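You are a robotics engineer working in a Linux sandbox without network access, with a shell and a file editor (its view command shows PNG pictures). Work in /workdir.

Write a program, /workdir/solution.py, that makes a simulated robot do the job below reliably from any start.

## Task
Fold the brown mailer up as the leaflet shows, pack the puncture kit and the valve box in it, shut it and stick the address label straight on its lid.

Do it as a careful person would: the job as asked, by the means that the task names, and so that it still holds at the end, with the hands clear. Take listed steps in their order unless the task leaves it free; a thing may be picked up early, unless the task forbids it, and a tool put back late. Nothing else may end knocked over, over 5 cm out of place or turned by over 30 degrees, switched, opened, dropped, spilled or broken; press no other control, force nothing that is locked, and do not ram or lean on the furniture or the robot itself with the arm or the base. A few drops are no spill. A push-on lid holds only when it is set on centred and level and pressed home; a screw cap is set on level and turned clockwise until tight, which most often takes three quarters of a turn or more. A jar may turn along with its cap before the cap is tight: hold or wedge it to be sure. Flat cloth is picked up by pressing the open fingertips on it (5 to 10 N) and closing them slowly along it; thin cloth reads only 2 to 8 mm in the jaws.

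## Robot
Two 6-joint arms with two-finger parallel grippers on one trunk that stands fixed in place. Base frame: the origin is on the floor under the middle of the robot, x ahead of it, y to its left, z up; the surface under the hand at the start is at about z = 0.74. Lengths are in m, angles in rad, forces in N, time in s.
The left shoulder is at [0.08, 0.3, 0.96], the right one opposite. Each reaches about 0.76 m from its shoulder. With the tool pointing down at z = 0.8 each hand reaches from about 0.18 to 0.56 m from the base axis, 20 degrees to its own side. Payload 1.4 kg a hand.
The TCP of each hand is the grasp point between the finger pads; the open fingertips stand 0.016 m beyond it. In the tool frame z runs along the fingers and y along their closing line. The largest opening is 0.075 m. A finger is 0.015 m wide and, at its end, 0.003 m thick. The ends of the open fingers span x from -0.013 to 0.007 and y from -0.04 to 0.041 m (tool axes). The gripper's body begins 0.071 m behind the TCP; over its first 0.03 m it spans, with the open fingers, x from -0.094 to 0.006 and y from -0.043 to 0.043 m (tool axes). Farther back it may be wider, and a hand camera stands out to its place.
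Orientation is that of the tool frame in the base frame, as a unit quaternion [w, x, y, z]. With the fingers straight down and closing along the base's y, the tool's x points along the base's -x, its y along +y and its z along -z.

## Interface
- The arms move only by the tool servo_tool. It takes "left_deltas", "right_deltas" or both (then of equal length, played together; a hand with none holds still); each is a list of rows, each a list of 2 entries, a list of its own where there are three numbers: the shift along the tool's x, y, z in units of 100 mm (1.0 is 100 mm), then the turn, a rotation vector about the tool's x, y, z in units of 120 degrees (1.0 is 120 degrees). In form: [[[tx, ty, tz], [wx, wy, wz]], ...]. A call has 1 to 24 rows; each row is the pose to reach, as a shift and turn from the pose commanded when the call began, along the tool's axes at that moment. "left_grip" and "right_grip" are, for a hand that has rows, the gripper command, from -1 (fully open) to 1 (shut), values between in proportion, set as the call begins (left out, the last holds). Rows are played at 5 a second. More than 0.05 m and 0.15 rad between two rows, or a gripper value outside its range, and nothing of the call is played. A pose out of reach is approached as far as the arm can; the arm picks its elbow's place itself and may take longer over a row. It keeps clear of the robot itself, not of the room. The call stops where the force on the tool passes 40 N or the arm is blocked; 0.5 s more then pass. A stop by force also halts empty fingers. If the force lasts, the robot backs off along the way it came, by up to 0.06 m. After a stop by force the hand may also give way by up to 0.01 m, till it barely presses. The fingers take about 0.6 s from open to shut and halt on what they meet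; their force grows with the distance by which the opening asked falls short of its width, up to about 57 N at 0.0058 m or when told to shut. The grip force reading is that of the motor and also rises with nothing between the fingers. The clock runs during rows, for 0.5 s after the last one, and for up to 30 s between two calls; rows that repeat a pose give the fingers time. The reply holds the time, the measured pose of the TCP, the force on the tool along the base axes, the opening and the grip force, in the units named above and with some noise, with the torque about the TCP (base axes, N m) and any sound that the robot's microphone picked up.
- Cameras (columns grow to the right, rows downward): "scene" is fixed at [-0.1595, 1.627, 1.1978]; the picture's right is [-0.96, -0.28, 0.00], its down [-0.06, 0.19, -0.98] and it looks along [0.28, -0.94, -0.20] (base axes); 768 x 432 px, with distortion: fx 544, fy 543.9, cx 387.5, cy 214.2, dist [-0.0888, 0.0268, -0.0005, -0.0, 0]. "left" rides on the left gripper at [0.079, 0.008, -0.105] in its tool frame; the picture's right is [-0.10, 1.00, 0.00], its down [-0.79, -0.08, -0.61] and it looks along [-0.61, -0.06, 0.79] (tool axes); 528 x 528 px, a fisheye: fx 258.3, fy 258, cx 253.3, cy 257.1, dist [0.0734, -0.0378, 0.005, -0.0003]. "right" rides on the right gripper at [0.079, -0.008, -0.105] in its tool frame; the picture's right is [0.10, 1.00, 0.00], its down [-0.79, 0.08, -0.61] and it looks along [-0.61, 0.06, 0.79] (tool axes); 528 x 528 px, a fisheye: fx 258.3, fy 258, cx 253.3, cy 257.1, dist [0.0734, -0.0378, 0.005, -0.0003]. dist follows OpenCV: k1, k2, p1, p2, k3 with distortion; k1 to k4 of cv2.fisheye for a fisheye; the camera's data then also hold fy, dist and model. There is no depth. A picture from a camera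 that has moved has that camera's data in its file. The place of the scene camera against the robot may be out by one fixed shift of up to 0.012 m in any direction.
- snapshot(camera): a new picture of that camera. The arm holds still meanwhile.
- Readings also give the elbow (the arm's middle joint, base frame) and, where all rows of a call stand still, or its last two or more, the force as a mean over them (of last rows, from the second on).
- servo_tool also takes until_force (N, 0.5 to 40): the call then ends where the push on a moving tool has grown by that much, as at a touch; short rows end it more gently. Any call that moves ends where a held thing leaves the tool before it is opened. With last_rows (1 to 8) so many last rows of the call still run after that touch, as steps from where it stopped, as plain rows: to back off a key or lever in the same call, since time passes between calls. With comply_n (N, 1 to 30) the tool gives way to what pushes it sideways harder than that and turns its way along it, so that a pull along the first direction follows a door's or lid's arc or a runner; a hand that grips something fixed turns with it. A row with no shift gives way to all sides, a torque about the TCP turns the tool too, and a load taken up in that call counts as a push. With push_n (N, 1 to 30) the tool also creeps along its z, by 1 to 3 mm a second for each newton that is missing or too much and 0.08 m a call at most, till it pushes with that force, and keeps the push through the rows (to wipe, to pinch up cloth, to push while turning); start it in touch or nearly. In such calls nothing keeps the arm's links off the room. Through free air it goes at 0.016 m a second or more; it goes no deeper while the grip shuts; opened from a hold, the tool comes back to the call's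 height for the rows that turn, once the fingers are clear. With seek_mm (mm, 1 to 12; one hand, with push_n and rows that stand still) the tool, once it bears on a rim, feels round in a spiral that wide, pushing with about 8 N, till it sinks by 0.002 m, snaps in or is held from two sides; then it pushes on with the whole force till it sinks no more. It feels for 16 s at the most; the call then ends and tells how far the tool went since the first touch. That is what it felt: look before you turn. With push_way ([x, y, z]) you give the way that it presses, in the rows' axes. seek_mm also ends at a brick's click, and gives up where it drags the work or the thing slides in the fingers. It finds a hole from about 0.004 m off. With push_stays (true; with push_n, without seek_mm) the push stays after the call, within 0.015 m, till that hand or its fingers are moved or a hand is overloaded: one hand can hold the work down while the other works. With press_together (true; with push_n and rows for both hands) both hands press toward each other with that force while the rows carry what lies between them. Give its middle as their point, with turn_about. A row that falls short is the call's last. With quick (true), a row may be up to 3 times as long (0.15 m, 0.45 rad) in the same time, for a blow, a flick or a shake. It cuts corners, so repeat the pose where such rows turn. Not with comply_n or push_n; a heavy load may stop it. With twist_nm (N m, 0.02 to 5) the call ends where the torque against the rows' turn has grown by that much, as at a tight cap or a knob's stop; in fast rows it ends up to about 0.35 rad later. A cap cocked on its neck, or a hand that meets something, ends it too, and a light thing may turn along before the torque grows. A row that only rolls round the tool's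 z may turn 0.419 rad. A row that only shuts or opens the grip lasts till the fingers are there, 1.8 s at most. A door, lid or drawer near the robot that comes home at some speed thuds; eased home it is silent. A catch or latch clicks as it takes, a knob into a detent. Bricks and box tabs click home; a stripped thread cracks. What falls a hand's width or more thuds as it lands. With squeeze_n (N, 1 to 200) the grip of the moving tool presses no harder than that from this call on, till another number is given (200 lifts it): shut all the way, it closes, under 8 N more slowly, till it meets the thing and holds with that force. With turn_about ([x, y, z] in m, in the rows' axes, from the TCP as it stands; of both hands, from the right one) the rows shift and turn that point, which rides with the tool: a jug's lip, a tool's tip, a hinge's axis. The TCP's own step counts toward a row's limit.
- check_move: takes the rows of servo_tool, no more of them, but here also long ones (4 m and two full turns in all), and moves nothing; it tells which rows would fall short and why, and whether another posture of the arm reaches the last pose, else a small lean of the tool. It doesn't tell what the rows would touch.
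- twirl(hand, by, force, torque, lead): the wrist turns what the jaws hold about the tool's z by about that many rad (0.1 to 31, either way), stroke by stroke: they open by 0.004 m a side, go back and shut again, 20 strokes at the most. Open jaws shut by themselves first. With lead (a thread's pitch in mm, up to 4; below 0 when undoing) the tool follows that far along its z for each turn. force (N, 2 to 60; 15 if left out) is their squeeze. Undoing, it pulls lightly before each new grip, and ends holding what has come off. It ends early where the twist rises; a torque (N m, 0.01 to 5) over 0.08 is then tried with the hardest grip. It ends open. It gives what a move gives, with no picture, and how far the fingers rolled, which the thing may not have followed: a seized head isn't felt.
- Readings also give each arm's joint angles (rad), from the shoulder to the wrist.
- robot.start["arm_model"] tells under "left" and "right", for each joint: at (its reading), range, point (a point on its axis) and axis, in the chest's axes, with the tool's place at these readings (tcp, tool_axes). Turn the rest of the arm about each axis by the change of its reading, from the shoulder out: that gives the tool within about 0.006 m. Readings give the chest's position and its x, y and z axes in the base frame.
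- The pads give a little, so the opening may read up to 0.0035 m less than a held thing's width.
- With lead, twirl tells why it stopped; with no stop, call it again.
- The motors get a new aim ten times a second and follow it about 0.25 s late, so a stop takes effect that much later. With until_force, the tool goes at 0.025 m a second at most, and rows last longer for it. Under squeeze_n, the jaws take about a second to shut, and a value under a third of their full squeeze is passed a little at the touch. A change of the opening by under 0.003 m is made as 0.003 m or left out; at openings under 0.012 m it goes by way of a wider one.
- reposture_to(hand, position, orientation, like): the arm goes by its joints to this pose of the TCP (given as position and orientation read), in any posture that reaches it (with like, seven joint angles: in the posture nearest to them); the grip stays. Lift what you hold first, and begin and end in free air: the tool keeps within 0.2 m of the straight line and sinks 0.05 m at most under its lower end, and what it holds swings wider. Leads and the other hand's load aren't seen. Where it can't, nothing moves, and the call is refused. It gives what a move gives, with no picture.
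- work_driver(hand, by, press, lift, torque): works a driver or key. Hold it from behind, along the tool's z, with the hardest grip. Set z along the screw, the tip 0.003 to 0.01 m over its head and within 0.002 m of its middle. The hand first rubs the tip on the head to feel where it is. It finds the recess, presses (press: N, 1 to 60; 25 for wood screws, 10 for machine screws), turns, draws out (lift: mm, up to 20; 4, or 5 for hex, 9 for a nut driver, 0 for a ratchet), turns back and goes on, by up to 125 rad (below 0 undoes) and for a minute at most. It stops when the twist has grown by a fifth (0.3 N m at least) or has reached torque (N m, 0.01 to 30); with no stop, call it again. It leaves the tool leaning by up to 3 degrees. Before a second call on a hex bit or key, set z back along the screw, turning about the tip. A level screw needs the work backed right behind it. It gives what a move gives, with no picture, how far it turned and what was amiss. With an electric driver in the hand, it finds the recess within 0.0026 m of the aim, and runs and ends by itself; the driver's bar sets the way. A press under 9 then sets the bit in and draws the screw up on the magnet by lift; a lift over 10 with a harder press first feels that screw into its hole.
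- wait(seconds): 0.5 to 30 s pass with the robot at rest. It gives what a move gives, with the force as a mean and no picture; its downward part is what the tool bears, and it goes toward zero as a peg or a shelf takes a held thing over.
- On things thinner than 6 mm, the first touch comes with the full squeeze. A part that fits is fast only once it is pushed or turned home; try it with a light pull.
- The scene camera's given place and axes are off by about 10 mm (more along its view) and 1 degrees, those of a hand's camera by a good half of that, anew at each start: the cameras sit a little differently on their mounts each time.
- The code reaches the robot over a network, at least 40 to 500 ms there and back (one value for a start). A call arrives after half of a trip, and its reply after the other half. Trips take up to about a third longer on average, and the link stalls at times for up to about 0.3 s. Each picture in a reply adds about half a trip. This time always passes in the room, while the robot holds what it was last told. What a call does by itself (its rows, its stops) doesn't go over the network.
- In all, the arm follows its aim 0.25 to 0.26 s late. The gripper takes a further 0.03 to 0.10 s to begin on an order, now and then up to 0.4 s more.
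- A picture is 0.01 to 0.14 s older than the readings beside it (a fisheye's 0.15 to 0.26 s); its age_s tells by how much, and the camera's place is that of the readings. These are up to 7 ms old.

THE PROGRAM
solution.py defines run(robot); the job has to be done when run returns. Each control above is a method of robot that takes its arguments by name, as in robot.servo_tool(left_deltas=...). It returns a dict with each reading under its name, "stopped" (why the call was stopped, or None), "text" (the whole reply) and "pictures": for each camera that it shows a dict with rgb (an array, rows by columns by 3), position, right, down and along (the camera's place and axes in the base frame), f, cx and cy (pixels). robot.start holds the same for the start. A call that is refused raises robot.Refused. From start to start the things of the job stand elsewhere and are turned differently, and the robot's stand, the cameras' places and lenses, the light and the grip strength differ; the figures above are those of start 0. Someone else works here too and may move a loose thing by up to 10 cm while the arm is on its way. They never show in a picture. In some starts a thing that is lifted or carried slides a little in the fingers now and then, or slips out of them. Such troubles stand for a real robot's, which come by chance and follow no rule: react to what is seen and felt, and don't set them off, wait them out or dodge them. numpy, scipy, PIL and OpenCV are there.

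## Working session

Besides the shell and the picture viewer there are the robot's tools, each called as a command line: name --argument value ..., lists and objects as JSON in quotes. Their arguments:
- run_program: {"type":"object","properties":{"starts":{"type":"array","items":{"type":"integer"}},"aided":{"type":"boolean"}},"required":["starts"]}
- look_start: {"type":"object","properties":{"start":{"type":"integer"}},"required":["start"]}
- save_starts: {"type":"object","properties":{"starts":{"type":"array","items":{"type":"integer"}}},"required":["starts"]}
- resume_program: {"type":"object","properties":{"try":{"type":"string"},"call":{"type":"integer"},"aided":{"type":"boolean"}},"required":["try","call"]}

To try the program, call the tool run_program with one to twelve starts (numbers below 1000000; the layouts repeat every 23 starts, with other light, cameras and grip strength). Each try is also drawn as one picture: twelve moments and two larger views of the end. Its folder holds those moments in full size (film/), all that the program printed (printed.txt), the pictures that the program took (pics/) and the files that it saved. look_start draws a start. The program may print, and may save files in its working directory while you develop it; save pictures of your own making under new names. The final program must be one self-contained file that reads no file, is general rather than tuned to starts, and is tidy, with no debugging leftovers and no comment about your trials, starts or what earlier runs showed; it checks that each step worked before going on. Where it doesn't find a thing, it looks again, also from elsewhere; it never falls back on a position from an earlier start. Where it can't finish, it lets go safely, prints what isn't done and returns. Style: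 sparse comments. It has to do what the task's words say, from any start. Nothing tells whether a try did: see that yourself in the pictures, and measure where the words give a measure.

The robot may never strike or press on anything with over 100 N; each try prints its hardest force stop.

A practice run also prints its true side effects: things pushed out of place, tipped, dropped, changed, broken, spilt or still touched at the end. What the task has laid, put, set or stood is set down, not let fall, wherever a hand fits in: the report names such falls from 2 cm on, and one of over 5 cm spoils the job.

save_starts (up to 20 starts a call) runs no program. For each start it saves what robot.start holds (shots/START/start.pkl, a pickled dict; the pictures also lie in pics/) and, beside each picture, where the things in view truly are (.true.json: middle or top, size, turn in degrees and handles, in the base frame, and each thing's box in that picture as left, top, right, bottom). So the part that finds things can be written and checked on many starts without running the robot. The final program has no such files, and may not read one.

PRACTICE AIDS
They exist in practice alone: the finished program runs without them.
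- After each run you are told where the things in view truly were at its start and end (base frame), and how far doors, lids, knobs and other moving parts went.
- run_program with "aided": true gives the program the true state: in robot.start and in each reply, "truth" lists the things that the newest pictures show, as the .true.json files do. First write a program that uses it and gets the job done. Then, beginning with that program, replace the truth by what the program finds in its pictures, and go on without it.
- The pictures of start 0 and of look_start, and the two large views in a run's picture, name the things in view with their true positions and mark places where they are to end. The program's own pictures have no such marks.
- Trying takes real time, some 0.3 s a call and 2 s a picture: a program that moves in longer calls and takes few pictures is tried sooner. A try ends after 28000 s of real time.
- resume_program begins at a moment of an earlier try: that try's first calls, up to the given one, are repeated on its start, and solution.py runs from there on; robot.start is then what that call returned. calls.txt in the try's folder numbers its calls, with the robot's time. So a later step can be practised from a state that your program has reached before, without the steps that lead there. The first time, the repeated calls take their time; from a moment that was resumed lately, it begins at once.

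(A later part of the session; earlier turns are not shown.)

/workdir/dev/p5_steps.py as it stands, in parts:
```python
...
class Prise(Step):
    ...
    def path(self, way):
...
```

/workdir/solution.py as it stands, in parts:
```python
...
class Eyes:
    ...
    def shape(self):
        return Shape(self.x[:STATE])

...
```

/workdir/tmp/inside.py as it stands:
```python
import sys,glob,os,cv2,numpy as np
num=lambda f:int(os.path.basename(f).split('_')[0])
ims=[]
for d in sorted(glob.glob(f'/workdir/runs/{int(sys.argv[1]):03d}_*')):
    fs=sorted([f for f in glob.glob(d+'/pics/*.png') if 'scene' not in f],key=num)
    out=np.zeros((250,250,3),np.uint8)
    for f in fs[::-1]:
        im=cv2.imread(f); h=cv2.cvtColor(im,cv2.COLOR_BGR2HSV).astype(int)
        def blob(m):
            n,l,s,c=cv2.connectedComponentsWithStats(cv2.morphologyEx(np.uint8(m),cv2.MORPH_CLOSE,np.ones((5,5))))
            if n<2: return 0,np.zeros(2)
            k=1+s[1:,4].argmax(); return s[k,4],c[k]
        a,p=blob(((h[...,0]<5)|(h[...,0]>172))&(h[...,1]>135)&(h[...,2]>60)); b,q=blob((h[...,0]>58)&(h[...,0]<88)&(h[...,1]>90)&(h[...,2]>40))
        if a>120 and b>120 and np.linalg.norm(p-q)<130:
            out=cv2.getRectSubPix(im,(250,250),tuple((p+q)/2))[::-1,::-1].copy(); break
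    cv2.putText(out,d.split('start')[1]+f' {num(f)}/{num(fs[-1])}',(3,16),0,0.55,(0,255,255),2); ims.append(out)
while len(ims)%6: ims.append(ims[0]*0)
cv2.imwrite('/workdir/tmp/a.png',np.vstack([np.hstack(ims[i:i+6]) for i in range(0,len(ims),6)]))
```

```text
truly, at the end (base frame, m): brown mailer middle [0.372, 0.028, 0.741], turned -100.0 degrees; brown mailer inside top [0.376, 0.027, 0.743], turned -100.0 degrees; address label middle [0.371, 0.008, 0.796], turned -100.0 degrees; brown mailer left wall top middle [0.386, 0.107, 0.796], turned to 91.7 degrees (shut 90.0, open 0.0); brown mailer left front ear middle [0.352, 0.112, 0.768], turned to 89.5 degrees (shut 90.0, open 0.0); brown mailer left outer wall middle [0.386, 0.11, 0.769], turned to 89.5 degrees (shut 90.0, open 0.0); brown mailer left inner wall middle [0.385, 0.103, 0.769], turned to 87.6 degrees (shut 90.0, open 0.0); brown mailer left lid wing middle [0.384, 0.097, 0.774], turned to 95.0 degrees (shut 90.0, open 0.0); brown mailer front wall middle [0.311, 0.038, 0.769], turned to 89.4 degrees (shut 90.0, open 0.0); brown mailer right wall top middle [0.358, -0.052, 0.796], turned to 92.5 degrees (shut 90.0, open 0.0); brown mailer tuck flap middle [0.314, 0.038, 0.768], turned to 88.4 degrees (shut 90.0, open 0.0); brown mailer lid middle [0.373, 0.027, 0.794], turned to 91.1 degrees (shut 90.0, open 0.0); brown mailer right outer wall middle [0.358, -0.055, 0.769], turned to 89.5 degrees (shut 90.0, open 0.0); label feeder middle [0.536, -0.198, 0.777], turned -69.0 degrees; brown mailer right inner wall middle [0.359, -0.048, 0.769], turned to 86.8 degrees (shut 90.0, open 0.0); brown mailer right lid wing middle [0.359, -0.044, 0.774], turned to 89.4 degrees (shut 90.0, open 0.0)
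truly, parts that move: brown mailer right outer wall turns from 90 (shut) to 0 (open) degrees: 0 at the start, 0 to 90.5 on the way, 89.5 at the end; brown mailer right wall top turns from 90 (shut) to 0 (open) degrees: 0 at the start, -1.1 to 95.4 on the way, 92.5 at the end; brown mailer right front ear turns from 90 (shut) to 0 (open) degrees: -0 at the start, -5.3 to 155.3 on the way, 89.5 at the end; brown mailer right inner wall turns from 90 (shut) to 0 (open) degrees: 0 at the start, -0.9 to 110.4 on the way, 86.8 at the end; brown mailer right back ear turns from 90 (shut) to 0 (open) degrees: 0 at the start, -33.4 to 140.4 on the way, 89.5 at the end; brown mailer front wall turns from 90 (shut) to 0 (open) degrees: 0 at the start, 0 to 137.2 on the way, 89.4 at the end; brown mailer back wall turns from 90 (shut) to 0 (open) degrees: -0 at the start, -0 to 149.3 on the way, 91.1 at the end; brown mailer left front ear turns from 90 (shut) to 0 (open) degrees: -0 at the start, -5.3 to 153.6 on the way, 89.5 at the end
trying again: moved valve box
trying again: snag out of reach

start 99: the program ran to its end; ended at 2241 s after 929 calls; force stops 0; side effects: none; picture: runs/094_start99/film.png
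truly, at the start (base frame, m): brown mailer middle [0.558, 0.012, 0.741], turned 84.0 degrees; puncture kit middle [0.36, 0.245, 0.748], turned 126.0 degrees; brown mailer inside top [0.554, 0.013, 0.743], turned 84.0 degrees; valve box middle [0.373, 0.358, 0.748], turned 16.0 degrees; address label middle [0.298, -0.217, 0.815], turned -65.0 degrees; brown mailer tuck flap middle [0.3, 0.038, 0.741], turned to -0.0 degrees (shut 90.0, open 0.0); brown mailer right lid wing middle [0.39, 0.121, 0.741], turned to 0.0 degrees (shut 90.0, open 0.0); brown mailer left lid wing middle [0.372, -0.062, 0.741], turned to 0.0 degrees (shut 90.0, open 0.0); label feeder middle [0.321, -0.206, 0.777], turned -65.0 degrees; brown mailer lid middle [0.383, 0.029, 0.741], turned to -0.0 degrees (shut 90.0, open 0.0); brown mailer right back ear middle [0.482, 0.127, 0.741], turned to 0.0 degrees (shut 90.0, open 0.0); brown mailer left back ear middle [0.461, -0.086, 0.741], turned to 0.0 degrees (shut 90.0, open 0.0); brown mailer back wall middle [0.47, 0.021, 0.741], turned to -0.0 degrees (shut 90.0, open 0.0); brown mailer right inner wall middle [0.575, 0.184, 0.741], turned to 0.0 degrees (shut 90.0, open 0.0); brown mailer right wall top middle [0.572, 0.153, 0.741], turned to 0.0 degrees (shut 90.0, open 0.0); brown mailer right outer wall middle [0.569, 0.123, 0.741], turned to 0.0 degrees (shut 90.0, open 0.0)
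truly, at the end (base frame, m): brown mailer middle [0.383, 0.022, 0.741], turned -76.0 degrees; address label middle [0.39, 0.004, 0.796], turned -76.0 degrees; label feeder middle [0.321, -0.206, 0.777], turned -65.0 degrees; brown mailer left wall top middle [0.363, 0.1, 0.797], turned to 81.7 degrees (shut 90.0, open 0.0); brown mailer left outer wall middle [0.362, 0.103, 0.769], turned to 89.5 degrees (shut 90.0, open 0.0); brown mailer left inner wall middle [0.364, 0.096, 0.77], turned to 97.5 degrees (shut 90.0, open 0.0); brown mailer left lid wing middle [0.366, 0.089, 0.774], turned to 99.4 degrees (shut 90.0, open 0.0); brown mailer right wall top middle [0.403, -0.055, 0.796], turned to 92.5 degrees (shut 90.0, open 0.0); brown mailer right outer wall middle [0.403, -0.059, 0.769], turned to 89.5 degrees (shut 90.0, open 0.0); brown mailer right inner wall middle [0.402, -0.052, 0.769], turned to 86.8 degrees (shut 90.0, open 0.0); brown mailer right lid wing middle [0.4, -0.047, 0.774], turned to 91.9 degrees (shut 90.0, open 0.0); brown mailer lid middle [0.383, 0.022, 0.794], turned to 91.2 degrees (shut 90.0, open 0.0); brown mailer front wall middle [0.323, 0.007, 0.769], turned to 89.4 degrees (shut 90.0, open 0.0); brown mailer tuck flap middle [0.326, 0.008, 0.768], turned to 88.3 degrees (shut 90.0, open 0.0); brown mailer back wall middle [0.442, 0.037, 0.769], turned to 91.0 degrees (shut 90.0, open 0.0)
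truly, parts that move: brown mailer tuck flap turns from 90 (shut) to 0 (open) degrees: -0 at the start, -5.1 to 117.1 on the way, 88.3 at the end; brown mailer right lid wing turns from 90 (shut) to 0 (open) degrees: 0 at the start, 0 to 154.5 on the way, 91.9 at the end; brown mailer left lid wing turns from 90 (shut) to 0 (open) degrees: 0 at the start, 0 to 168.1 on the way, 99.4 at the end; brown mailer lid turns from 90 (shut) to 0 (open) degrees: -0 at the start, -1.9 to 91.5 on the way, 91.2 at the end; brown mailer right back ear turns from 90 (shut) to 0 (open) degrees: 0 at the start, -27.9 to 152.6 on the way, 89.5 at the end; brown mailer left back ear turns from 90 (shut) to 0 (open) degrees: 0 at the start, -27.9 to 153.7 on the way, 89.6 at the end; brown mailer back wall turns from 90 (shut) to 0 (open) degrees: -0 at the start, -0 to 148.1 on the way, 91 at the end; brown mailer right inner wall turns from 90 (shut) to 0 (open) degrees: 0 at the start, 0 to 110.8 on the way, 86.8 at the end

start 100: the program ran to its end; ended at 2213 s after 886 calls; force stops 0; side effects: none; picture: runs/094_start100/film.png
truly, at the start (base frame, m): brown mailer middle [0.364, 0.071, 0.741], turned -108.0 degrees; puncture kit middle [0.308, 0.434, 0.748], turned -42.0 degrees; brown mailer inside top [0.368, 0.07, 0.743], turned -108.0 degrees; valve box middle [0.32, 0.325, 0.748], turned -172.0 degrees; address label middle [0.325, -0.232, 0.815], turned -127.0 degrees; brown mailer right front ear middle [0.247, -0.003, 0.741], turned to -0.0 degrees (shut 90.0, open 0.0); brown mailer right outer wall middle [0.329, -0.034, 0.741], turned to 0.0 degrees (shut 90.0, open 0.0); brown mailer right wall top middle [0.32, -0.064, 0.741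], turned to 0.0 degrees (shut 90.0, open 0.0); brown mailer right inner wall middle [0.311, -0.092, 0.741], turned to 0.0 degrees (shut 90.0, open 0.0); brown mailer front wall middle [0.279, 0.099, 0.741], turned to 0.0 degrees (shut 90.0, open 0.0); brown mailer right back ear middle [0.414, -0.058, 0.741], turned to 0.0 degrees (shut 90.0, open 0.0); brown mailer back wall middle [0.449, 0.044, 0.741], turned to -0.0 degrees (shut 90.0, open 0.0); brown mailer left front ear middle [0.313, 0.2, 0.741], turned to -0.0 degrees (shut 90.0, open 0.0); label feeder middle [0.345, -0.247, 0.777], turned -127.0 degrees; brown mailer left wall top middle [0.408, 0.206, 0.741], turned to 0.0 degrees (shut 90.0, open 0.0); brown mailer left inner wall middle [0.417, 0.235, 0.741], turned to 0.0 degrees (shut 90.0, open 0.0)
truly, at the end (base frame, m): brown mailer middle [0.367, 0.02, 0.741], turned -99.0 degrees; brown mailer inside top [0.371, 0.019, 0.743], turned -99.0 degrees; address label middle [0.363, -0.001, 0.796], turned -99.0 degrees; label feeder middle [0.345, -0.247, 0.777], turned -127.0 degrees; brown mailer left wall top middle [0.379, 0.099, 0.797], turned to 82.8 degrees (shut 90.0, open 0.0); brown mailer left front ear middle [0.345, 0.104, 0.768], turned to 89.5 degrees (shut 90.0, open 0.0); brown mailer left outer wall middle [0.379, 0.102, 0.769], turned to 89.5 degrees (shut 90.0, open 0.0); brown mailer left inner wall middle [0.378, 0.095, 0.77], turned to 96.4 degrees (shut 90.0, open 0.0); brown mailer left lid wing middle [0.377, 0.089, 0.774], turned to 97.0 degrees (shut 90.0, open 0.0); brown mailer right wall top middle [0.355, -0.06, 0.796], turned to 92.6 degrees (shut 90.0, open 0.0); brown mailer right front ear middle [0.32, -0.054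, 0.768], turned to 89.5 degrees (shut 90.0, open 0.0); brown mailer right outer wall middle [0.354, -0.063, 0.769], turned to 89.5 degrees (shut 90.0, open 0.0); brown mailer right inner wall middle [0.355, -0.056, 0.769], turned to 86.6 degrees (shut 90.0, open 0.0); brown mailer right lid wing middle [0.356, -0.05, 0.774], turned to 93.8 degrees (shut 90.0, open 0.0); brown mailer front wall middle [0.306, 0.029, 0.769], turned to 89.3 degrees (shut 90.0, open 0.0); brown mailer tuck flap middle [0.308, 0.029, 0.768], turned to 88.5 degrees (shut 90.0, open 0.0)
truly, parts that move: brown mailer right front ear turns from 90 (shut) to 0 (open) degrees: -0 at the start, -12.2 to 155.5 on the way, 89.5 at the end; brown mailer right outer wall turns from 90 (shut) to 0 (open) degrees: 0 at the start, -0.1 to 90.5 on the way, 89.5 at the end; brown mailer right wall top turns from 90 (shut) to 0 (open) degrees: 0 at the start, -0.6 to 99.2 on the way, 92.6 at the end; brown mailer right inner wall turns from 90 (shut) to 0 (open) degrees: 0 at the start, -0.4 to 110 on the way, 86.6 at the end; brown mailer front wall turns from 90 (shut) to 0 (open) degrees: 0 at the start, 0 to 140.5 on the way, 89.3 at the end; brown mailer right back ear turns from 90 (shut) to 0 (open) degrees: 0 at the start, -66.2 to 156.4 on the way, 89.5 at the end; brown mailer back wall turns from 90 (shut) to 0 (open) degrees: -0 at the start, -0 to 158.5 on the way, 91.2 at the end; brown mailer left front ear turns from 90 (shut) to 0 (open) degrees: -0 at the start, -12.2 to 152 on the way, 89.5 at the end

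start 101: the program ran to its end; ended at 2053 s after 832 calls; force stops 0; side effects: none; picture: runs/094_start101/film.png
truly, at the start (base frame, m): brown mailer middle [0.564, 0.148, 0.741], turned 114.0 degrees; puncture kit middle [0.398, 0.388, 0.748], turned -67.0 degrees; brown mailer inside top [0.56, 0.147, 0.743], turned 114.0 degrees; valve box middle [0.608, 0.394, 0.748], turned 19.0 degrees; address label middle [0.525, -0.194, 0.815], turned -80.0 degrees; brown mailer tuck flap middle [0.327, 0.041, 0.741], turned to -0.0 degrees (shut 90.0, open 0.0); brown mailer lid middle [0.403, 0.076, 0.741], turned to 0.0 degrees (shut 90.0, open 0.0); brown mailer right lid wing middle [0.363, 0.159, 0.741], turned to 0.0 degrees (shut 90.0, open 0.0); brown mailer right back ear middle [0.44, 0.21, 0.741], turned to 0.0 degrees (shut 90.0, open 0.0); brown mailer left lid wing middle [0.439, -0.009, 0.741], turned to 0.0 degrees (shut 90.0, open 0.0); brown mailer right inner wall middle [0.493, 0.305, 0.741], turned to 0.0 degrees (shut 90.0, open 0.0); brown mailer right wall top middle [0.505, 0.278, 0.741], turned to 0.0 degrees (shut 90.0, open 0.0); brown mailer right outer wall middle [0.518, 0.25, 0.741], turned to 0.0 degrees (shut 90.0, open 0.0); brown mailer back wall middle [0.482, 0.112, 0.741], turned to 0.0 degrees (shut 90.0, open 0.0); brown mailer left back ear middle [0.528, 0.015, 0.741], turned to 0.0 degrees (shut 90.0, open 0.0); brown mailer right front ear middle [0.6, 0.282, 0.741], turned to -0.0 degrees (shut 90.0, open 0.0)
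truly, at the end (base frame, m): brown mailer middle [0.433, 0.036, 0.741], turned -120.0 degrees; brown mailer inside top [0.436, 0.034, 0.743], turned -120.0 degrees; address label middle [0.423, 0.019, 0.798], turned -120.0 degrees; brown mailer left front ear middle [0.444, 0.123, 0.768], turned to 89.5 degrees (shut 90.0, open 0.0); brown mailer left wall top middle [0.473, 0.105, 0.797], turned to 89.8 degrees (shut 90.0, open 0.0); brown mailer front wall middle [0.38, 0.067, 0.769], turned to 89.4 degrees (shut 90.0, open 0.0); brown mailer tuck flap middle [0.382, 0.066, 0.771], turned to 89.7 degrees (shut 90.0, open 0.0); brown mailer left lid wing middle [0.467, 0.096, 0.776], turned to 97.8 degrees (shut 90.0, open 0.0); brown mailer left outer wall middle [0.475, 0.108, 0.769], turned to 89.5 degrees (shut 90.0, open 0.0); brown mailer left inner wall middle [0.472, 0.102, 0.769], turned to 89.4 degrees (shut 90.0, open 0.0); brown mailer right wall top middle [0.393, -0.033, 0.796], turned to 92.5 degrees (shut 90.0, open 0.0); label feeder middle [0.551, -0.189, 0.777], turned -80.0 degrees; brown mailer lid middle [0.434, 0.036, 0.796], turned to 89.8 degrees (shut 90.0, open 0.0); brown mailer right outer wall middle [0.391, -0.036, 0.769], turned to 89.5 degrees (shut 90.0, open 0.0); brown mailer right inner wall middle [0.394, -0.03, 0.769], turned to 86.8 degrees (shut 90.0, open 0.0); brown mailer right lid wing middle [0.397, -0.024, 0.776], turned to 96.9 degrees (shut 90.0, open 0.0)
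truly, parts that move: brown mailer tuck flap turns from 90 (shut) to 0 (open) degrees: -0 at the start, -6.8 to 136.3 on the way, 89.7 at the end; brown mailer lid turns from 90 (shut) to 0 (open) degrees: 0 at the start, -2.5 to 91.5 on the way, 89.8 at the end; brown mailer right lid wing turns from 90 (shut) to 0 (open) degrees: 0 at the start, 0 to 162.9 on the way, 96.9 at the end; brown mailer right back ear turns from 90 (shut) to 0 (open) degrees: 0 at the start, -27.6 to 153.2 on the way, 89.5 at the end; brown mailer left lid wing turns from 90 (shut) to 0 (open) degrees: 0 at the start, 0 to 166.7 on the way, 97.8 at the end; brown mailer right inner wall turns from 90 (shut) to 0 (open) degrees: 0 at the start, -0.4 to 109.7 on the way, 86.8 at the end; brown mailer right wall top turns from 90 (shut) to 0 (open) degrees: 0 at the start, -0.6 to 97.7 on the way, 92.5 at the end; brown mailer right outer wall turns from 90 (shut) to 0 (open) degrees: 0 at the start, 0 to 90.5 on the way, 89.5 at the end

start 104: the program ran to its end; ended at 2144 s after 827 calls; force stops 0; side effects: none; picture: runs/094_start104/film.png
truly, at the start (base frame, m): brown mailer middle [0.483, -0.093, 0.741], turned 126.0 degrees; puncture kit middle [0.377, 0.338, 0.748], turned -10.0 degrees; brown mailer inside top [0.479, -0.095, 0.743], turned 126.0 degrees; valve box middle [0.422, 0.185, 0.748], turned 121.0 degrees; address label middle [0.369, -0.426, 0.815], turned -92.0 degrees; brown mailer right lid wing middle [0.284, -0.124, 0.741], turned to 0.0 degrees (shut 90.0, open 0.0); brown mailer right back ear middle [0.349, -0.058, 0.741], turned to 0.0 degrees (shut 90.0, open 0.0); brown mailer lid middle [0.34, -0.197, 0.741], turned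 to -0.0 degrees (shut 90.0, open 0.0); brown mailer back wall middle [0.411, -0.146, 0.741], turned to -0.0 degrees (shut 90.0, open 0.0); brown mailer right inner wall middle [0.381, 0.046, 0.741], turned to 0.0 degrees (shut 90.0, open 0.0); brown mailer tuck flap middle [0.272, -0.246, 0.741], turned to -0.0 degrees (shut 90.0, open 0.0); brown mailer right wall top middle [0.399, 0.022, 0.741], turned to 0.0 degrees (shut 90.0, open 0.0); brown mailer right outer wall middle [0.417, -0.003, 0.741], turned to 0.0 degrees (shut 90.0, open 0.0); brown mailer left lid wing middle [0.393, -0.272, 0.741], turned to 0.0 degrees (shut 90.0, open 0.0); brown mailer left back ear middle [0.475, -0.231, 0.741], turned to 0.0 degrees (shut 90.0, open 0.0); brown mailer right front ear middle [0.49, 0.045, 0.741], turned to -0.0 degrees (shut 90.0, open 0.0)
truly, at the end (base frame, m): brown mailer middle [0.368, 0.017, 0.741], turned -85.0 degrees; brown mailer inside top [0.372, 0.017, 0.743], turned -85.0 degrees; address label middle [0.372, -0.003, 0.796], turned -85.0 degrees; label feeder middle [0.395, -0.427, 0.777], turned -92.0 degrees; brown mailer left wall top middle [0.361, 0.097, 0.797], turned to 83.2 degrees (shut 90.0, open 0.0); brown mailer left outer wall middle [0.36, 0.1, 0.769], turned to 89.5 degrees (shut 90.0, open 0.0); brown mailer left inner wall middle [0.361, 0.093, 0.77], turned to 96.0 degrees (shut 90.0, open 0.0); brown mailer left lid wing middle [0.361, 0.087, 0.774], turned to 93.5 degrees (shut 90.0, open 0.0); brown mailer left back ear middle [0.394, 0.1, 0.767], turned to 89.5 degrees (shut 90.0, open 0.0); brown mailer right wall top middle [0.375, -0.063, 0.797], turned to 82.6 degrees (shut 90.0, open 0.0); brown mailer right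 outer wall middle [0.376, -0.066, 0.769], turned to 89.5 degrees (shut 90.0, open 0.0); brown mailer lid middle [0.368, 0.017, 0.794], turned to 91.1 degrees (shut 90.0, open 0.0); brown mailer right inner wall middle [0.375, -0.059, 0.77], turned to 96.6 degrees (shut 90.0, open 0.0); brown mailer front wall middle [0.306, 0.011, 0.769], turned to 89.3 degrees (shut 90.0, open 0.0); brown mailer back wall middle [0.429, 0.022, 0.769], turned to 91.1 degrees (shut 90.0, open 0.0)
truly, parts that move: brown mailer right lid wing turns from 90 (shut) to 0 (open) degrees: 0 at the start, 0 to 162.7 on the way, 97 at the end; brown mailer right back ear turns from 90 (shut) to 0 (open) degrees: 0 at the start, -32.8 to 154.4 on the way, 89.6 at the end; brown mailer lid turns from 90 (shut) to 0 (open) degrees: -0 at the start, -1.5 to 91.5 on the way, 91.1 at the end; brown mailer back wall turns from 90 (shut) to 0 (open) degrees: -0 at the start, -0 to 149.1 on the way, 91.1 at the end; brown mailer right inner wall turns from 90 (shut) to 0 (open) degrees: 0 at the start, 0 to 110.5 on the way, 96.6 at the end; brown mailer tuck flap turns from 90 (shut) to 0 (open) degrees: -0 at the start, -6.1 to 133.5 on the way, 88.4 at the end; brown mailer right wall top turns from 90 (shut) to 0 (open) degrees: 0 at the start, 0 to 98 on the way, 82.6 at the end; brown mailer right outer wall turns from 90 (shut) to 0 (open) degrees: 0 at the start, -0.1 to 90.5 on the way, 89.5 at the end

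start 107: the program ran to its end; ended at 2137 s after 896 calls; force stops 0; side effects: none; picture: runs/094_start107/film.png
truly, at the start (base frame, m): brown mailer middle [0.442, 0.047, 0.741], turned -153.0 degrees; puncture kit middle [0.387, 0.247, 0.748], turned -8.0 degrees; brown mailer inside top [0.443, 0.043, 0.743], turned -153.0 degrees; valve box middle [0.505, 0.301, 0.748], turned 96.0 degrees; address label middle [0.325, -0.212, 0.815], turned -91.0 degrees; label feeder middle [0.351, -0.212, 0.777], turned -91.0 degrees; brown mailer right back ear middle [0.386, -0.08, 0.741], turned to 0.0 degrees (shut 90.0, open 0.0); brown mailer right inner wall middle [0.288, -0.032, 0.741], turned to 0.0 degrees (shut 90.0, open 0.0); brown mailer right wall top middle [0.315, -0.018, 0.741], turned to 0.0 degrees (shut 90.0, open 0.0); brown mailer right outer wall middle [0.343, -0.004, 0.741], turned to 0.0 degrees (shut 90.0, open 0.0); brown mailer right lid wing middle [0.44, -0.154, 0.741], turned to 0.0 degrees (shut 90.0, open 0.0); brown mailer back wall middle [0.482, -0.033, 0.741], turned to -0.0 degrees (shut 90.0, open 0.0); brown mailer right front ear middle [0.306, 0.076, 0.741], turned to -0.0 degrees (shut 90.0, open 0.0); brown mailer front wall middle [0.401, 0.126, 0.741], turned to 0.0 degrees (shut 90.0, open 0.0); brown mailer lid middle [0.522, -0.111, 0.741], turned to -0.0 degrees (shut 90.0, open 0.0); brown mailer left front ear middle [0.497, 0.174, 0.741], turned to -0.0 degrees (shut 90.0, open 0.0)
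truly, at the end (base frame, m): brown mailer inside top [0.396, 0.03, 0.743], turned -119.0 degrees; address label middle [0.385, 0.015, 0.796], turned -119.0 degrees; label feeder middle [0.351, -0.212, 0.777], turned -91.0 degrees; brown mailer left front ear middle [0.401, 0.118, 0.768], turned to 89.5 degrees (shut 90.0, open 0.0); brown mailer left wall top middle [0.431, 0.102, 0.797], turned to 89.5 degrees (shut 90.0, open 0.0); brown mailer right wall top middle [0.354, -0.039, 0.796], turned to 92.8 degrees (shut 90.0, open 0.0); brown mailer left outer wall middle [0.433, 0.105, 0.769], turned to 89.5 degrees (shut 90.0, open 0.0); brown mailer front wall middle [0.338, 0.061, 0.769], turned to 89.4 degrees (shut 90.0, open 0.0); brown mailer left inner wall middle [0.429, 0.099, 0.77], turned to 89.8 degrees (shut 90.0, open 0.0); brown mailer left lid wing middle [0.425, 0.091, 0.774], turned to 101.1 degrees (shut 90.0, open 0.0); brown mailer tuck flap middle [0.341, 0.06, 0.768], turned to 88.0 degrees (shut 90.0, open 0.0); brown mailer right outer wall middle [0.352, -0.042, 0.769], turned to 89.5 degrees (shut 90.0, open 0.0); brown mailer right inner wall middle [0.356, -0.035, 0.769], turned to 86.5 degrees (shut 90.0, open 0.0); brown mailer right lid wing middle [0.359, -0.03, 0.774], turned to 94.9 degrees (shut 90.0, open 0.0); brown mailer right front ear middle [0.324, -0.022, 0.768], turned to 89.5 degrees (shut 90.0, open 0.0); brown mailer lid middle [0.393, 0.031, 0.794], turned to 91.5 degrees (shut 90.0, open 0.0)
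truly, parts that move: brown mailer right back ear turns from 90 (shut) to 0 (open) degrees: 0 at the start, -63.6 to 152.3 on the way, 89.5 at the end; brown mailer right inner wall turns from 90 (shut) to 0 (open) degrees: 0 at the start, 0 to 104.2 on the way, 86.5 at the end; brown mailer right wall top turns from 90 (shut) to 0 (open) degrees: 0 at the start, 0 to 99.2 on the way, 92.8 at the end; brown mailer right outer wall turns from 90 (shut) to 0 (open) degrees: 0 at the start, 0 to 90.5 on the way, 89.5 at the end; brown mailer right lid wing turns from 90 (shut) to 0 (open) degrees: 0 at the start, -0.1 to 159.4 on the way, 94.9 at the end; brown mailer back wall turns from 90 (shut) to 0 (open) degrees: -0 at the start, -0 to 157.6 on the way, 90.7 at the end; brown mailer right front ear turns from 90 (shut) to 0 (open) degrees: -0 at the start, -9.1 to 161.2 on the way, 89.5 at the end; brown mailer front wall turns from 90 (shut) to 0 (open) degrees: 0 at the start, 0 to 139 on the way, 89.4 at the end

start 108: the program ran to its end; ended at 2120 s after 781 calls; force stops 0; side effects: none; picture: runs/094_start108/film.png
truly, at the start (base frame, m): brown mailer middle [0.462, -0.029, 0.741], turned -147.0 degrees; puncture kit middle [0.288, 0.214, 0.748], turned -99.0 degrees; brown mailer inside top [0.464, -0.032, 0.743], turned -147.0 degrees; valve box middle [0.39, 0.232, 0.748], turned 23.0 degrees; address label middle [0.511, -0.396, 0.815], turned -62.0 degrees; brown mailer right inner wall middle [0.318, -0.123, 0.741], turned to 0.0 degrees (shut 90.0, open 0.0); brown mailer right wall top middle [0.344, -0.107, 0.741], turned to 0.0 degrees (shut 90.0, open 0.0); brown mailer right outer wall middle [0.369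, -0.09, 0.741], turned to 0.0 degrees (shut 90.0, open 0.0); brown mailer right back ear middle [0.421, -0.161, 0.741], turned to 0.0 degrees (shut 90.0, open 0.0); brown mailer right front ear middle [0.324, -0.014, 0.741], turned to -0.0 degrees (shut 90.0, open 0.0); brown mailer front wall middle [0.414, 0.045, 0.741], turned to 0.0 degrees (shut 90.0, open 0.0); brown mailer right lid wing middle [0.483, -0.228, 0.741], turned to 0.0 degrees (shut 90.0, open 0.0); brown mailer back wall middle [0.511, -0.103, 0.741], turned to -0.0 degrees (shut 90.0, open 0.0); brown mailer lid middle [0.559, -0.176, 0.741], turned to -0.0 degrees (shut 90.0, open 0.0); brown mailer left front ear middle [0.504, 0.103, 0.741], turned to -0.0 degrees (shut 90.0, open 0.0); label feeder middle [0.534, -0.384, 0.777], turned -62.0 degrees
truly, at the end (base frame, m): brown mailer middle [0.39, -0.144, 0.741], turned -29.0 degrees; address label middle [0.403, -0.153, 0.796], turned -29.0 degrees; brown mailer front wall middle [0.36, -0.198, 0.769], turned to 89.2 degrees (shut 90.0, open 0.0); brown mailer lid middle [0.39, -0.144, 0.794], turned to 91.0 degrees (shut 90.0, open 0.0); brown mailer left wall top middle [0.32, -0.106, 0.797], turned to 84.9 degrees (shut 90.0, open 0.0); brown mailer right wall top middle [0.46, -0.183, 0.797], turned to 84.3 degrees (shut 90.0, open 0.0); brown mailer left lid wing middle [0.328, -0.111, 0.774], turned to 95.7 degrees (shut 90.0, open 0.0); brown mailer left inner wall middle [0.323, -0.107, 0.77], turned to 94.3 degrees (shut 90.0, open 0.0); brown mailer left outer wall middle [0.317, -0.104, 0.769], turned to 89.5 degrees (shut 90.0, open 0.0); brown mailer right inner wall middle [0.457, -0.181, 0.77], turned to 95.0 degrees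 (shut 90.0, open 0.0); brown mailer right outer wall middle [0.463, -0.184, 0.769], turned to 89.5 degrees (shut 90.0, open 0.0); label feeder middle [0.534, -0.384, 0.777], turned -62.0 degrees; brown mailer left back ear middle [0.336, -0.076, 0.767], turned to 89.5 degrees (shut 90.0, open 0.0); brown mailer back wall middle [0.419, -0.091, 0.769], turned to 91.2 degrees (shut 90.0, open 0.0)
truly, parts that move: brown mailer right inner wall turns from 90 (shut) to 0 (open) degrees: 0 at the start, 0 to 110.1 on the way, 95 at the end; brown mailer right wall top turns from 90 (shut) to 0 (open) degrees: 0 at the start, 0 to 98 on the way, 84.3 at the end; brown mailer right outer wall turns from 90 (shut) to 0 (open) degrees: 0 at the start, 0 to 90.5 on the way, 89.5 at the end; brown mailer right back ear turns from 90 (shut) to 0 (open) degrees: 0 at the start, -35.2 to 147.2 on the way, 89.5 at the end; brown mailer right front ear turns from 90 (shut) to 0 (open) degrees: -0 at the start, -5 to 157.6 on the way, 89.5 at the end; brown mailer front wall turns from 90 (shut) to 0 (open) degrees: 0 at the start, 0 to 137 on the way, 89.2 at the end; brown mailer right lid wing turns from 90 (shut) to 0 (open) degrees: 0 at the start, 0 to 161.9 on the way, 96.2 at the end; brown mailer back wall turns from 90 (shut) to 0 (open) degrees: -0 at the start, -0 to 149.8 on the way, 91.2 at the end
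```

```bash
cd /workdir; python3 tmp/inside.py 94; python3 - <<'EOF'
import cv2,glob,numpy as np
a=cv2.imread('/workdir/tmp/a.png'); ims=[]
for d in sorted(glob.glob('/workdir/runs/094_*')):
    im=cv2.imread(sorted(glob.glob(d+'/film/*.png'))[-1]); h,w=im.shape[:2]
    im=cv2.resize(im[int(.2*h):,int(.2*w):int(.95*w)],(250,150),interpolation=cv2.INTER_AREA)
    cv2.putText(im,d.split('start')[1],(3,16),0,0.55,(0,255,255),2); ims.append(im)
cv2.imwrite('/workdir/tmp/a.png',np.vstack([a,np.hstack(ims[:6]),np.hstack(ims[6:])]))
EOF
md5sum solution.py tmp/final_093.py runs/094_start108/solution.py; grep -l "not done" runs/09[34]_*/printed.txt; grep -n "open(\|pickle\|truth\|TRUTH\|DEV\|imread\|imwrite" solution.py; grep -n "^import\|^from" solution.py; tail -22 solution.py
```

```text
62c886bf86c92f271c86c9c545d8e973  solution.py
62c886bf86c92f271c86c9c545d8e973  tmp/final_093.py
62c886bf86c92f271c86c9c545d8e973  runs/094_start108/solution.py
2:import re
3:from collections import Counter, namedtuple
4:from contextlib import suppress
5:from copy import copy
6:from functools import cached_property, partial
7:from heapq import heappop, heappush
8:from itertools import product
10:import cv2
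11:import numpy as np
12:from scipy.ndimage import map_coordinates
13:from scipy.optimize import minimize
14:from scipy.sparse import coo_matrix
15:from scipy.sparse.csgraph import dijkstra
16:from scipy.spatial.transform import Rotation
    def undone(self):
        parts = {"the mailer isn't folded": self.rolled("_r") and self.rolled("_l"),
                 **{f"the {name} isn't packed": name in self.packed for name in BOXES},
                 "the lid isn't shut": "dab lid" in self.done and self.eyes.angle("lid") >= 72,
                 "the label isn't stuck on straight": "dab label" in self.done and abs(self.stuck[2]) < rad(5)}
        return [part for part, done in parts.items() if not done]


def run(robot):
    job = Job(robot)
    try:
        job.persist(job.survey)
        job.persist(job.calibrate)
        for _ in range(70):
            if not job.advance():
                break
    except Exception as reason:
        print("giving up:", repr(reason))
    with suppress(GiveUp):
        job.persist(job.let_go)
    for part in job.undone():
        print("not done:", part)
```

View /workdir/tmp/a.png

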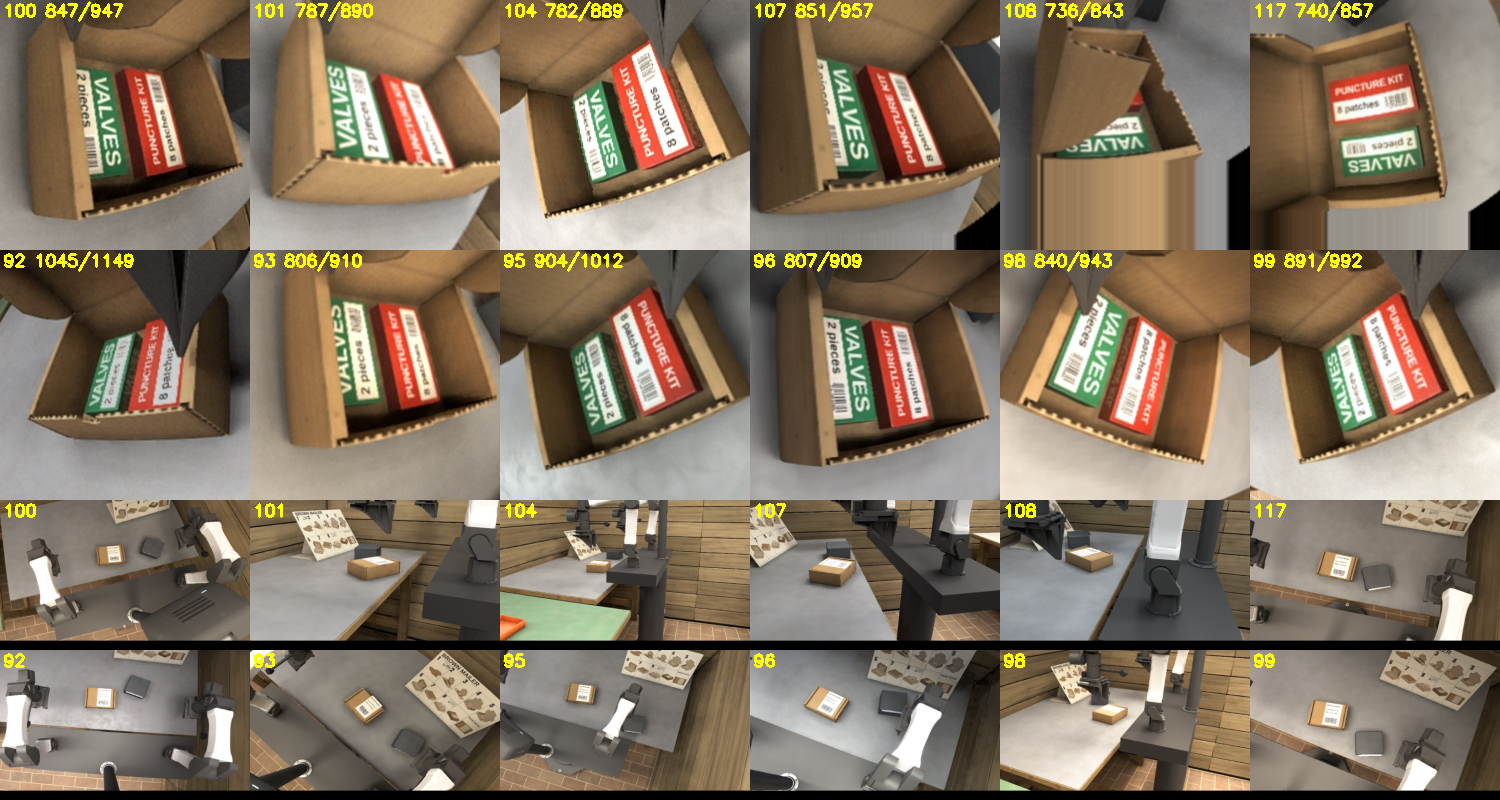

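```bash
cd /workdir; cat > tmp/last.py <<'EOF'
import sys,glob,os,cv2,numpy as np
num=lambda f:int(os.path.basename(f).split('_')[0])
d=f'/workdir/runs/{int(sys.argv[1]):03d}_start{sys.argv[2]}'
fs=sorted([f for f in glob.glob(d+'/pics/*.png') if 'scene' not in f],key=num)[-int(sys.argv[3]):]
ims=[]
for f in fs:
    im=cv2.resize(cv2.imread(f)[::-1,::-1].copy(),(380,380),interpolation=cv2.INTER_AREA)
    cv2.putText(im,os.path.basename(f)[:-4],(3,16),0,0.55,(0,255,255),2); ims.append(im)
while len(ims)%4: ims.append(ims[0]*0)
cv2.imwrite('/workdir/tmp/a.png',np.vstack([np.hstack(ims[i:i+4]) for i in range(0,len(ims),4)]))
EOF
python3 tmp/last.py 94 93 12; tail -62 runs/094_start93/calls.txt | awk '{printf "%s:%s:%s ", $1,$2,substr($4,1,4)}'; echo; grep -n "^class Side" -A28 dev/p5_steps.py dev/p4_plan.py | cut -d- -f3- | head -40
```

```text
788:2002.7:serv 789:2006.4:serv 790:2009.8:serv 791:2010.0:snap 792:2014.9:serv 793:2015.2:snap 794:2017.2:serv 795:2017.5:snap 796:2020.2:serv 797:2021.3:serv 798:2023.7:serv 799:2031.0:serv 800:2033.6:serv 801:2036.2:serv 802:2040.1:serv 803:2045.7:serv 804:2046.9:serv 805:2047.2:snap 806:2049.7:serv 807:2050.8:serv 808:2052.0:serv 809:2055.9:serv 810:2060.9:serv 811:2062.0:serv 812:2062.3:snap 813:2063.6:serv 814:2064.9:serv 815:2067.4:serv 816:2069.2:serv 817:2073.3:serv 818:2078.5:serv 819:2081.3:serv 820:2086.1:serv 821:2090.5:serv 822:2090.7:snap 823:2095.8:serv 824:2100.9:serv 825:2101.2:snap 826:2106.9:serv 827:2107.1:snap 828:2108.4:serv 829:2111.6:serv 830:2113.7:serv 831:2116.5:serv 832:2118.6:serv 833:2121.8:serv 834:2123.9:serv 835:2127.3:serv 836:2129.4:serv 837:2132.6:serv 838:2134.7:serv 839:2137.9:serv 840:2148.6:wait 841:2150.8:serv 842:2152.5:serv 843:2155.5:serv 844:2155.7:snap 845:2160.2:serv 846:2165.3:serv 847:2165.6:snap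 848:2167.6:serv 849:2172.8:serv 
dev/p5_steps.py:5:class Side:
    """Poses for work at one side of the mailer: the jaws close along u, which runs outward; lengths in mm."""

    def __init__(self, out, flip, along, pitch):
        self.turn, self.flip, self.along, self.pitch = rz(rad(out)), flip, along, pitch

    def key(self, u, z, lean, gap=0, push=(0, 0), finger=1):
        """The end of the outer finger (or, with -1, the inner) at (u, z), the hand leaning outward."""
        R = self.turn @ tool(90 * self.flip, self.pitch, lean * self.flip)
        corner = R @ vec(6 * np.sign(self.pitch), -finger * self.flip * gap / 2, 0) * MM
        tip = self.turn @ vec(u, self.along, z) * MM - corner
        return Key(tip, R, gap * MM, wrench(self.turn @ vec(push[0], 0, push[1]), corner))


def sides(out, alongs, pitches=(-20, -10, 0, 10, 20, 30)):
    return [Side(out, *way) for way in product((1, -1), alongs, pitches)]


def slack(key):
    return key._replace(push=SLACK)


def with_parts(name):
    return [part for part in NAMES if MOVES_WITH[INDEX[part], INDEX[name]]]


class Press(Hold):
    """A fingertip presses on the card."""
```

View /workdir/tmp/a.png

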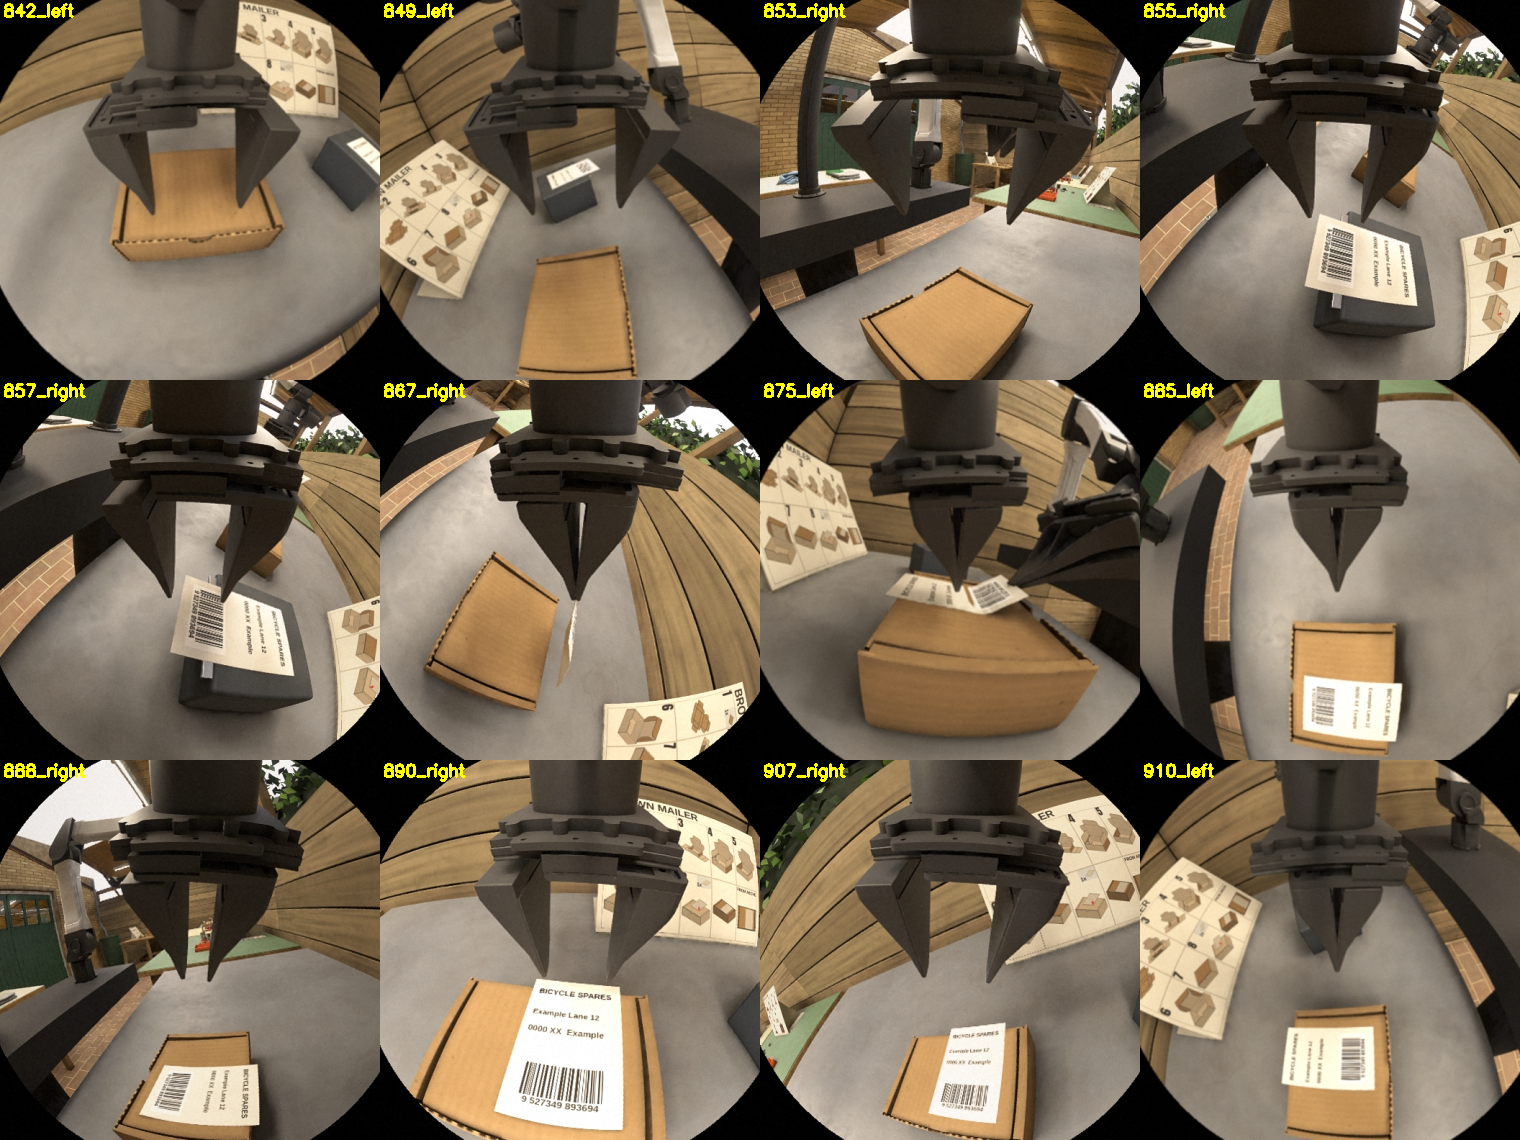

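```bash
cd /workdir/dev; cp -r /workdir/dev /workdir/dev_bak19; cat e19.py; grep -n "TILTS =" -A1 p*.py; grep -n "^def tool" -A5 p1_arm.py; grep -n "^def placed" -A5 p*.py; sed -n 143,178p p3_room.py; grep -n "def project" -A8 p2_eyes.py; for d in ../runs/08[5-8]_*; do echo $(basename $d) $(grep -h -B8 "PLAN Label" $d/log.txt | grep -h "MARK\|PLAN Label" | tail -2 | cut -c1-90); done | tail -16
```

```text
def main():
    try:
        if not RESUME: J.persist(J.survey); J.persist(J.calibrate); mark("cal"); J.n = 0
        if not hasattr(J, "not_set_down"): J.not_set_down = set()
        for _ in range(STOP):
            J.n = getattr(J, "n", 0) + 1
            if J.n > 70 or not J.advance(): break
            mark("m%d" % J.n)
        J.persist(J.let_go); print("done", J.n, J.undone(), J.stuck)
    except Exception as e:
        import traceback; log(traceback.format_exc()); print("FAILED", repr(e))


RESUME = None
p4_plan.py:8:TILTS = np.array([tool(*a) for a in product(range(0, 360, 30), (-20, 0, 20, 40), (-45, -30, -15, 0, 15, 30, 45))])
p4_plan.py-9-TURNS = np.arccos(np.clip((np.einsum("aij,bij->ab", TILTS, TILTS) - 1) / 2, -1, 1))
92:def tool(heading=0.0, pitch=0.0, lean=0.0):
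93-    """Fingers down, the gripper's bulge toward heading; pitch swings the fingertips that way, lean to its left."""
94-    return rz(rad(heading)) @ rx(rad(lean)) @ ry(-rad(pitch)) @ DOWN
95-
96-
97-# ---------------------------------------------------------------- arms
p4_plan.py:21:def placed(key, pose):
p4_plan.py-22-    """The key's fingertip pose in the room, for a mailer at pose (x, y, yaw)."""
p4_plan.py-23-    turn = rz(pose[..., 2])
p4_plan.py-24-    return apply(turn, key.tip) + pose[..., :3] * vec(1, 1, 0) + TABLE * UP, turn @ key.R
p4_plan.py-25-
p4_plan.py-26-
    def set_off(self, view, hide=True):
        """Mark where the view has bare table behind the mailer, and what other things may hide."""
        view.backdrop = np.zeros_like(view.clear)
        cv2.fillPoly(view.backdrop, [np.int32(view.project(self.table.outline(0.015)))], 1)
        for name, block in [("shelf", SHELF), *self.blocks.items()]:
            view.paint(view.clear if hide and name in ("shelf", "feeder") else view.backdrop, block.frame())
        return view

    def other(self, arm):
        return self.body.arms[arm.side > 0]

    def standing(self, arm):
        return balls(arm.side, np.array([inverse(arm.side, *pose) for pose in (arm.aim, arm.command)]), arm.gap)

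    def free(self, centres):
        """Room between the balls and everything but the mailer, the other arm and, for fingers, the table."""
        room = SHELF.distance(centres) - SHELF_MARGIN
        room[..., FINGERS:] = np.minimum(room, centres[..., 2] - TABLE)[..., FINGERS:]
        room[..., 0] = np.minimum(room[..., 0], self.on_table(centres[..., 0, :]) + 0.02 + 10 * np.maximum(centres[..., 0, 2] - TABLE - 8 * MM, 0))
        for block in self.blocks.values():
            room = np.minimum(room, block.distance(centres))
        return (room - RADII).min(-1)

    def clearance(self, arm, q, gap):
        centres, shapes = balls(arm.side, q, gap), self.eyes.shapes
        near = np.min([centres[..., 2] - TABLE] + [card_distance(shape, centres) for shape in shapes], 0) - RADII
        room = [near.min(-1), self.free(centres), apart(centres, self.standing(self.other(arm)))]
        if arm.cargo is not None:
            tip, R = forward(arm.side, q)
            points = tip[..., None, :] + arm.cargo @ np.swapaxes(R, -1, -2)
            room += [card_distance(shapes[0], points).min(-1)] + [block.distance(points).min(-1) for block in self.blocks.values()]
        return np.min(room, 0)

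    def home(self, arm):
        return vec(0.27, 0.34 * arm.side, 0.97), DOWN

63:    def project(self, points):
64-        X = (points - self.p) @ self.R
65-        r = np.maximum(np.hypot(X[..., 0], X[..., 1]), 1e-12)
66-        angle = np.minimum(np.arctan2(r, X[..., 2]), 1.7)
67-        return X[..., :2] * (angle * self.stretch(angle) / r)[..., None] * self.f + self.c
68-
69-    def rays(self, pixels):
70-        m = (pixels - self.c) / self.f
71-        d = np.maximum(norm(m), 1e-9)
085_start47 MARK m31 875 PLAN Label label 21.9 right ['[-1, 0, 20]', 30, 45] seat [-0. 10. 60.] (60, 20, -30)
085_start49 MARK m33 924 PLAN Label label 19.8 right ['[1, 0, -30]', 30, 45] seat [ 0. 15. 60.] (120, -20, -15)
085_start50 MARK m30 851 PLAN Label label 22.4 right ['[-1, 0, 10]', 30, 45] seat [ 3. 21. 62.] (0, 40, -15)
085_start52 MARK m33 886 PLAN Label label 20.9 right ['[-1, 0, 10]', 30, 45] seat [-0. 25. 60.] (60, 20, -30)
085_start53 MARK m33 935 PLAN Label label 19.4 right ['[1, 0, -30]', 30, 45] seat [ 0. -0. 60.] (120, -20, -15)
085_start54 MARK m32 869 PLAN Label label 23.7 right ['[-1, 0, 0]', 22, 45] seat [-2. 20. 58.] (60, 0, -30)
085_start55 MARK m29 855 PLAN Label label 22.2 right ['[-1, 0, 30]', 30, 45] seat [ 1. 23. 62.] (30, 40, -15)
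085_start58 MARK m30 850 PLAN Label label 22.3 right ['[-1, 0, 0]', 22, 45] seat [-2. 20. 58.] (60, 0, -30)
085_start61 MARK m30 847 PLAN Label label 17.8 right ['[-1, 0, 30]', 22, 45] seat [-0. 10. 60.] (60, 20, -30)
085_start62 MARK m24 713 PLAN Label label 24.7 right ['[1, 0, 0]', 30, 45] seat [-2. 5. 58.] (-120, 0, 30)
085_start65
085_start71 MARK m27 787 PLAN Label label 22.2 right ['[-1, 0, 10]', 22, 45] seat [-2. 5. 58.] (60, 0, -30)
086_start71
087_start71
088_start65
```

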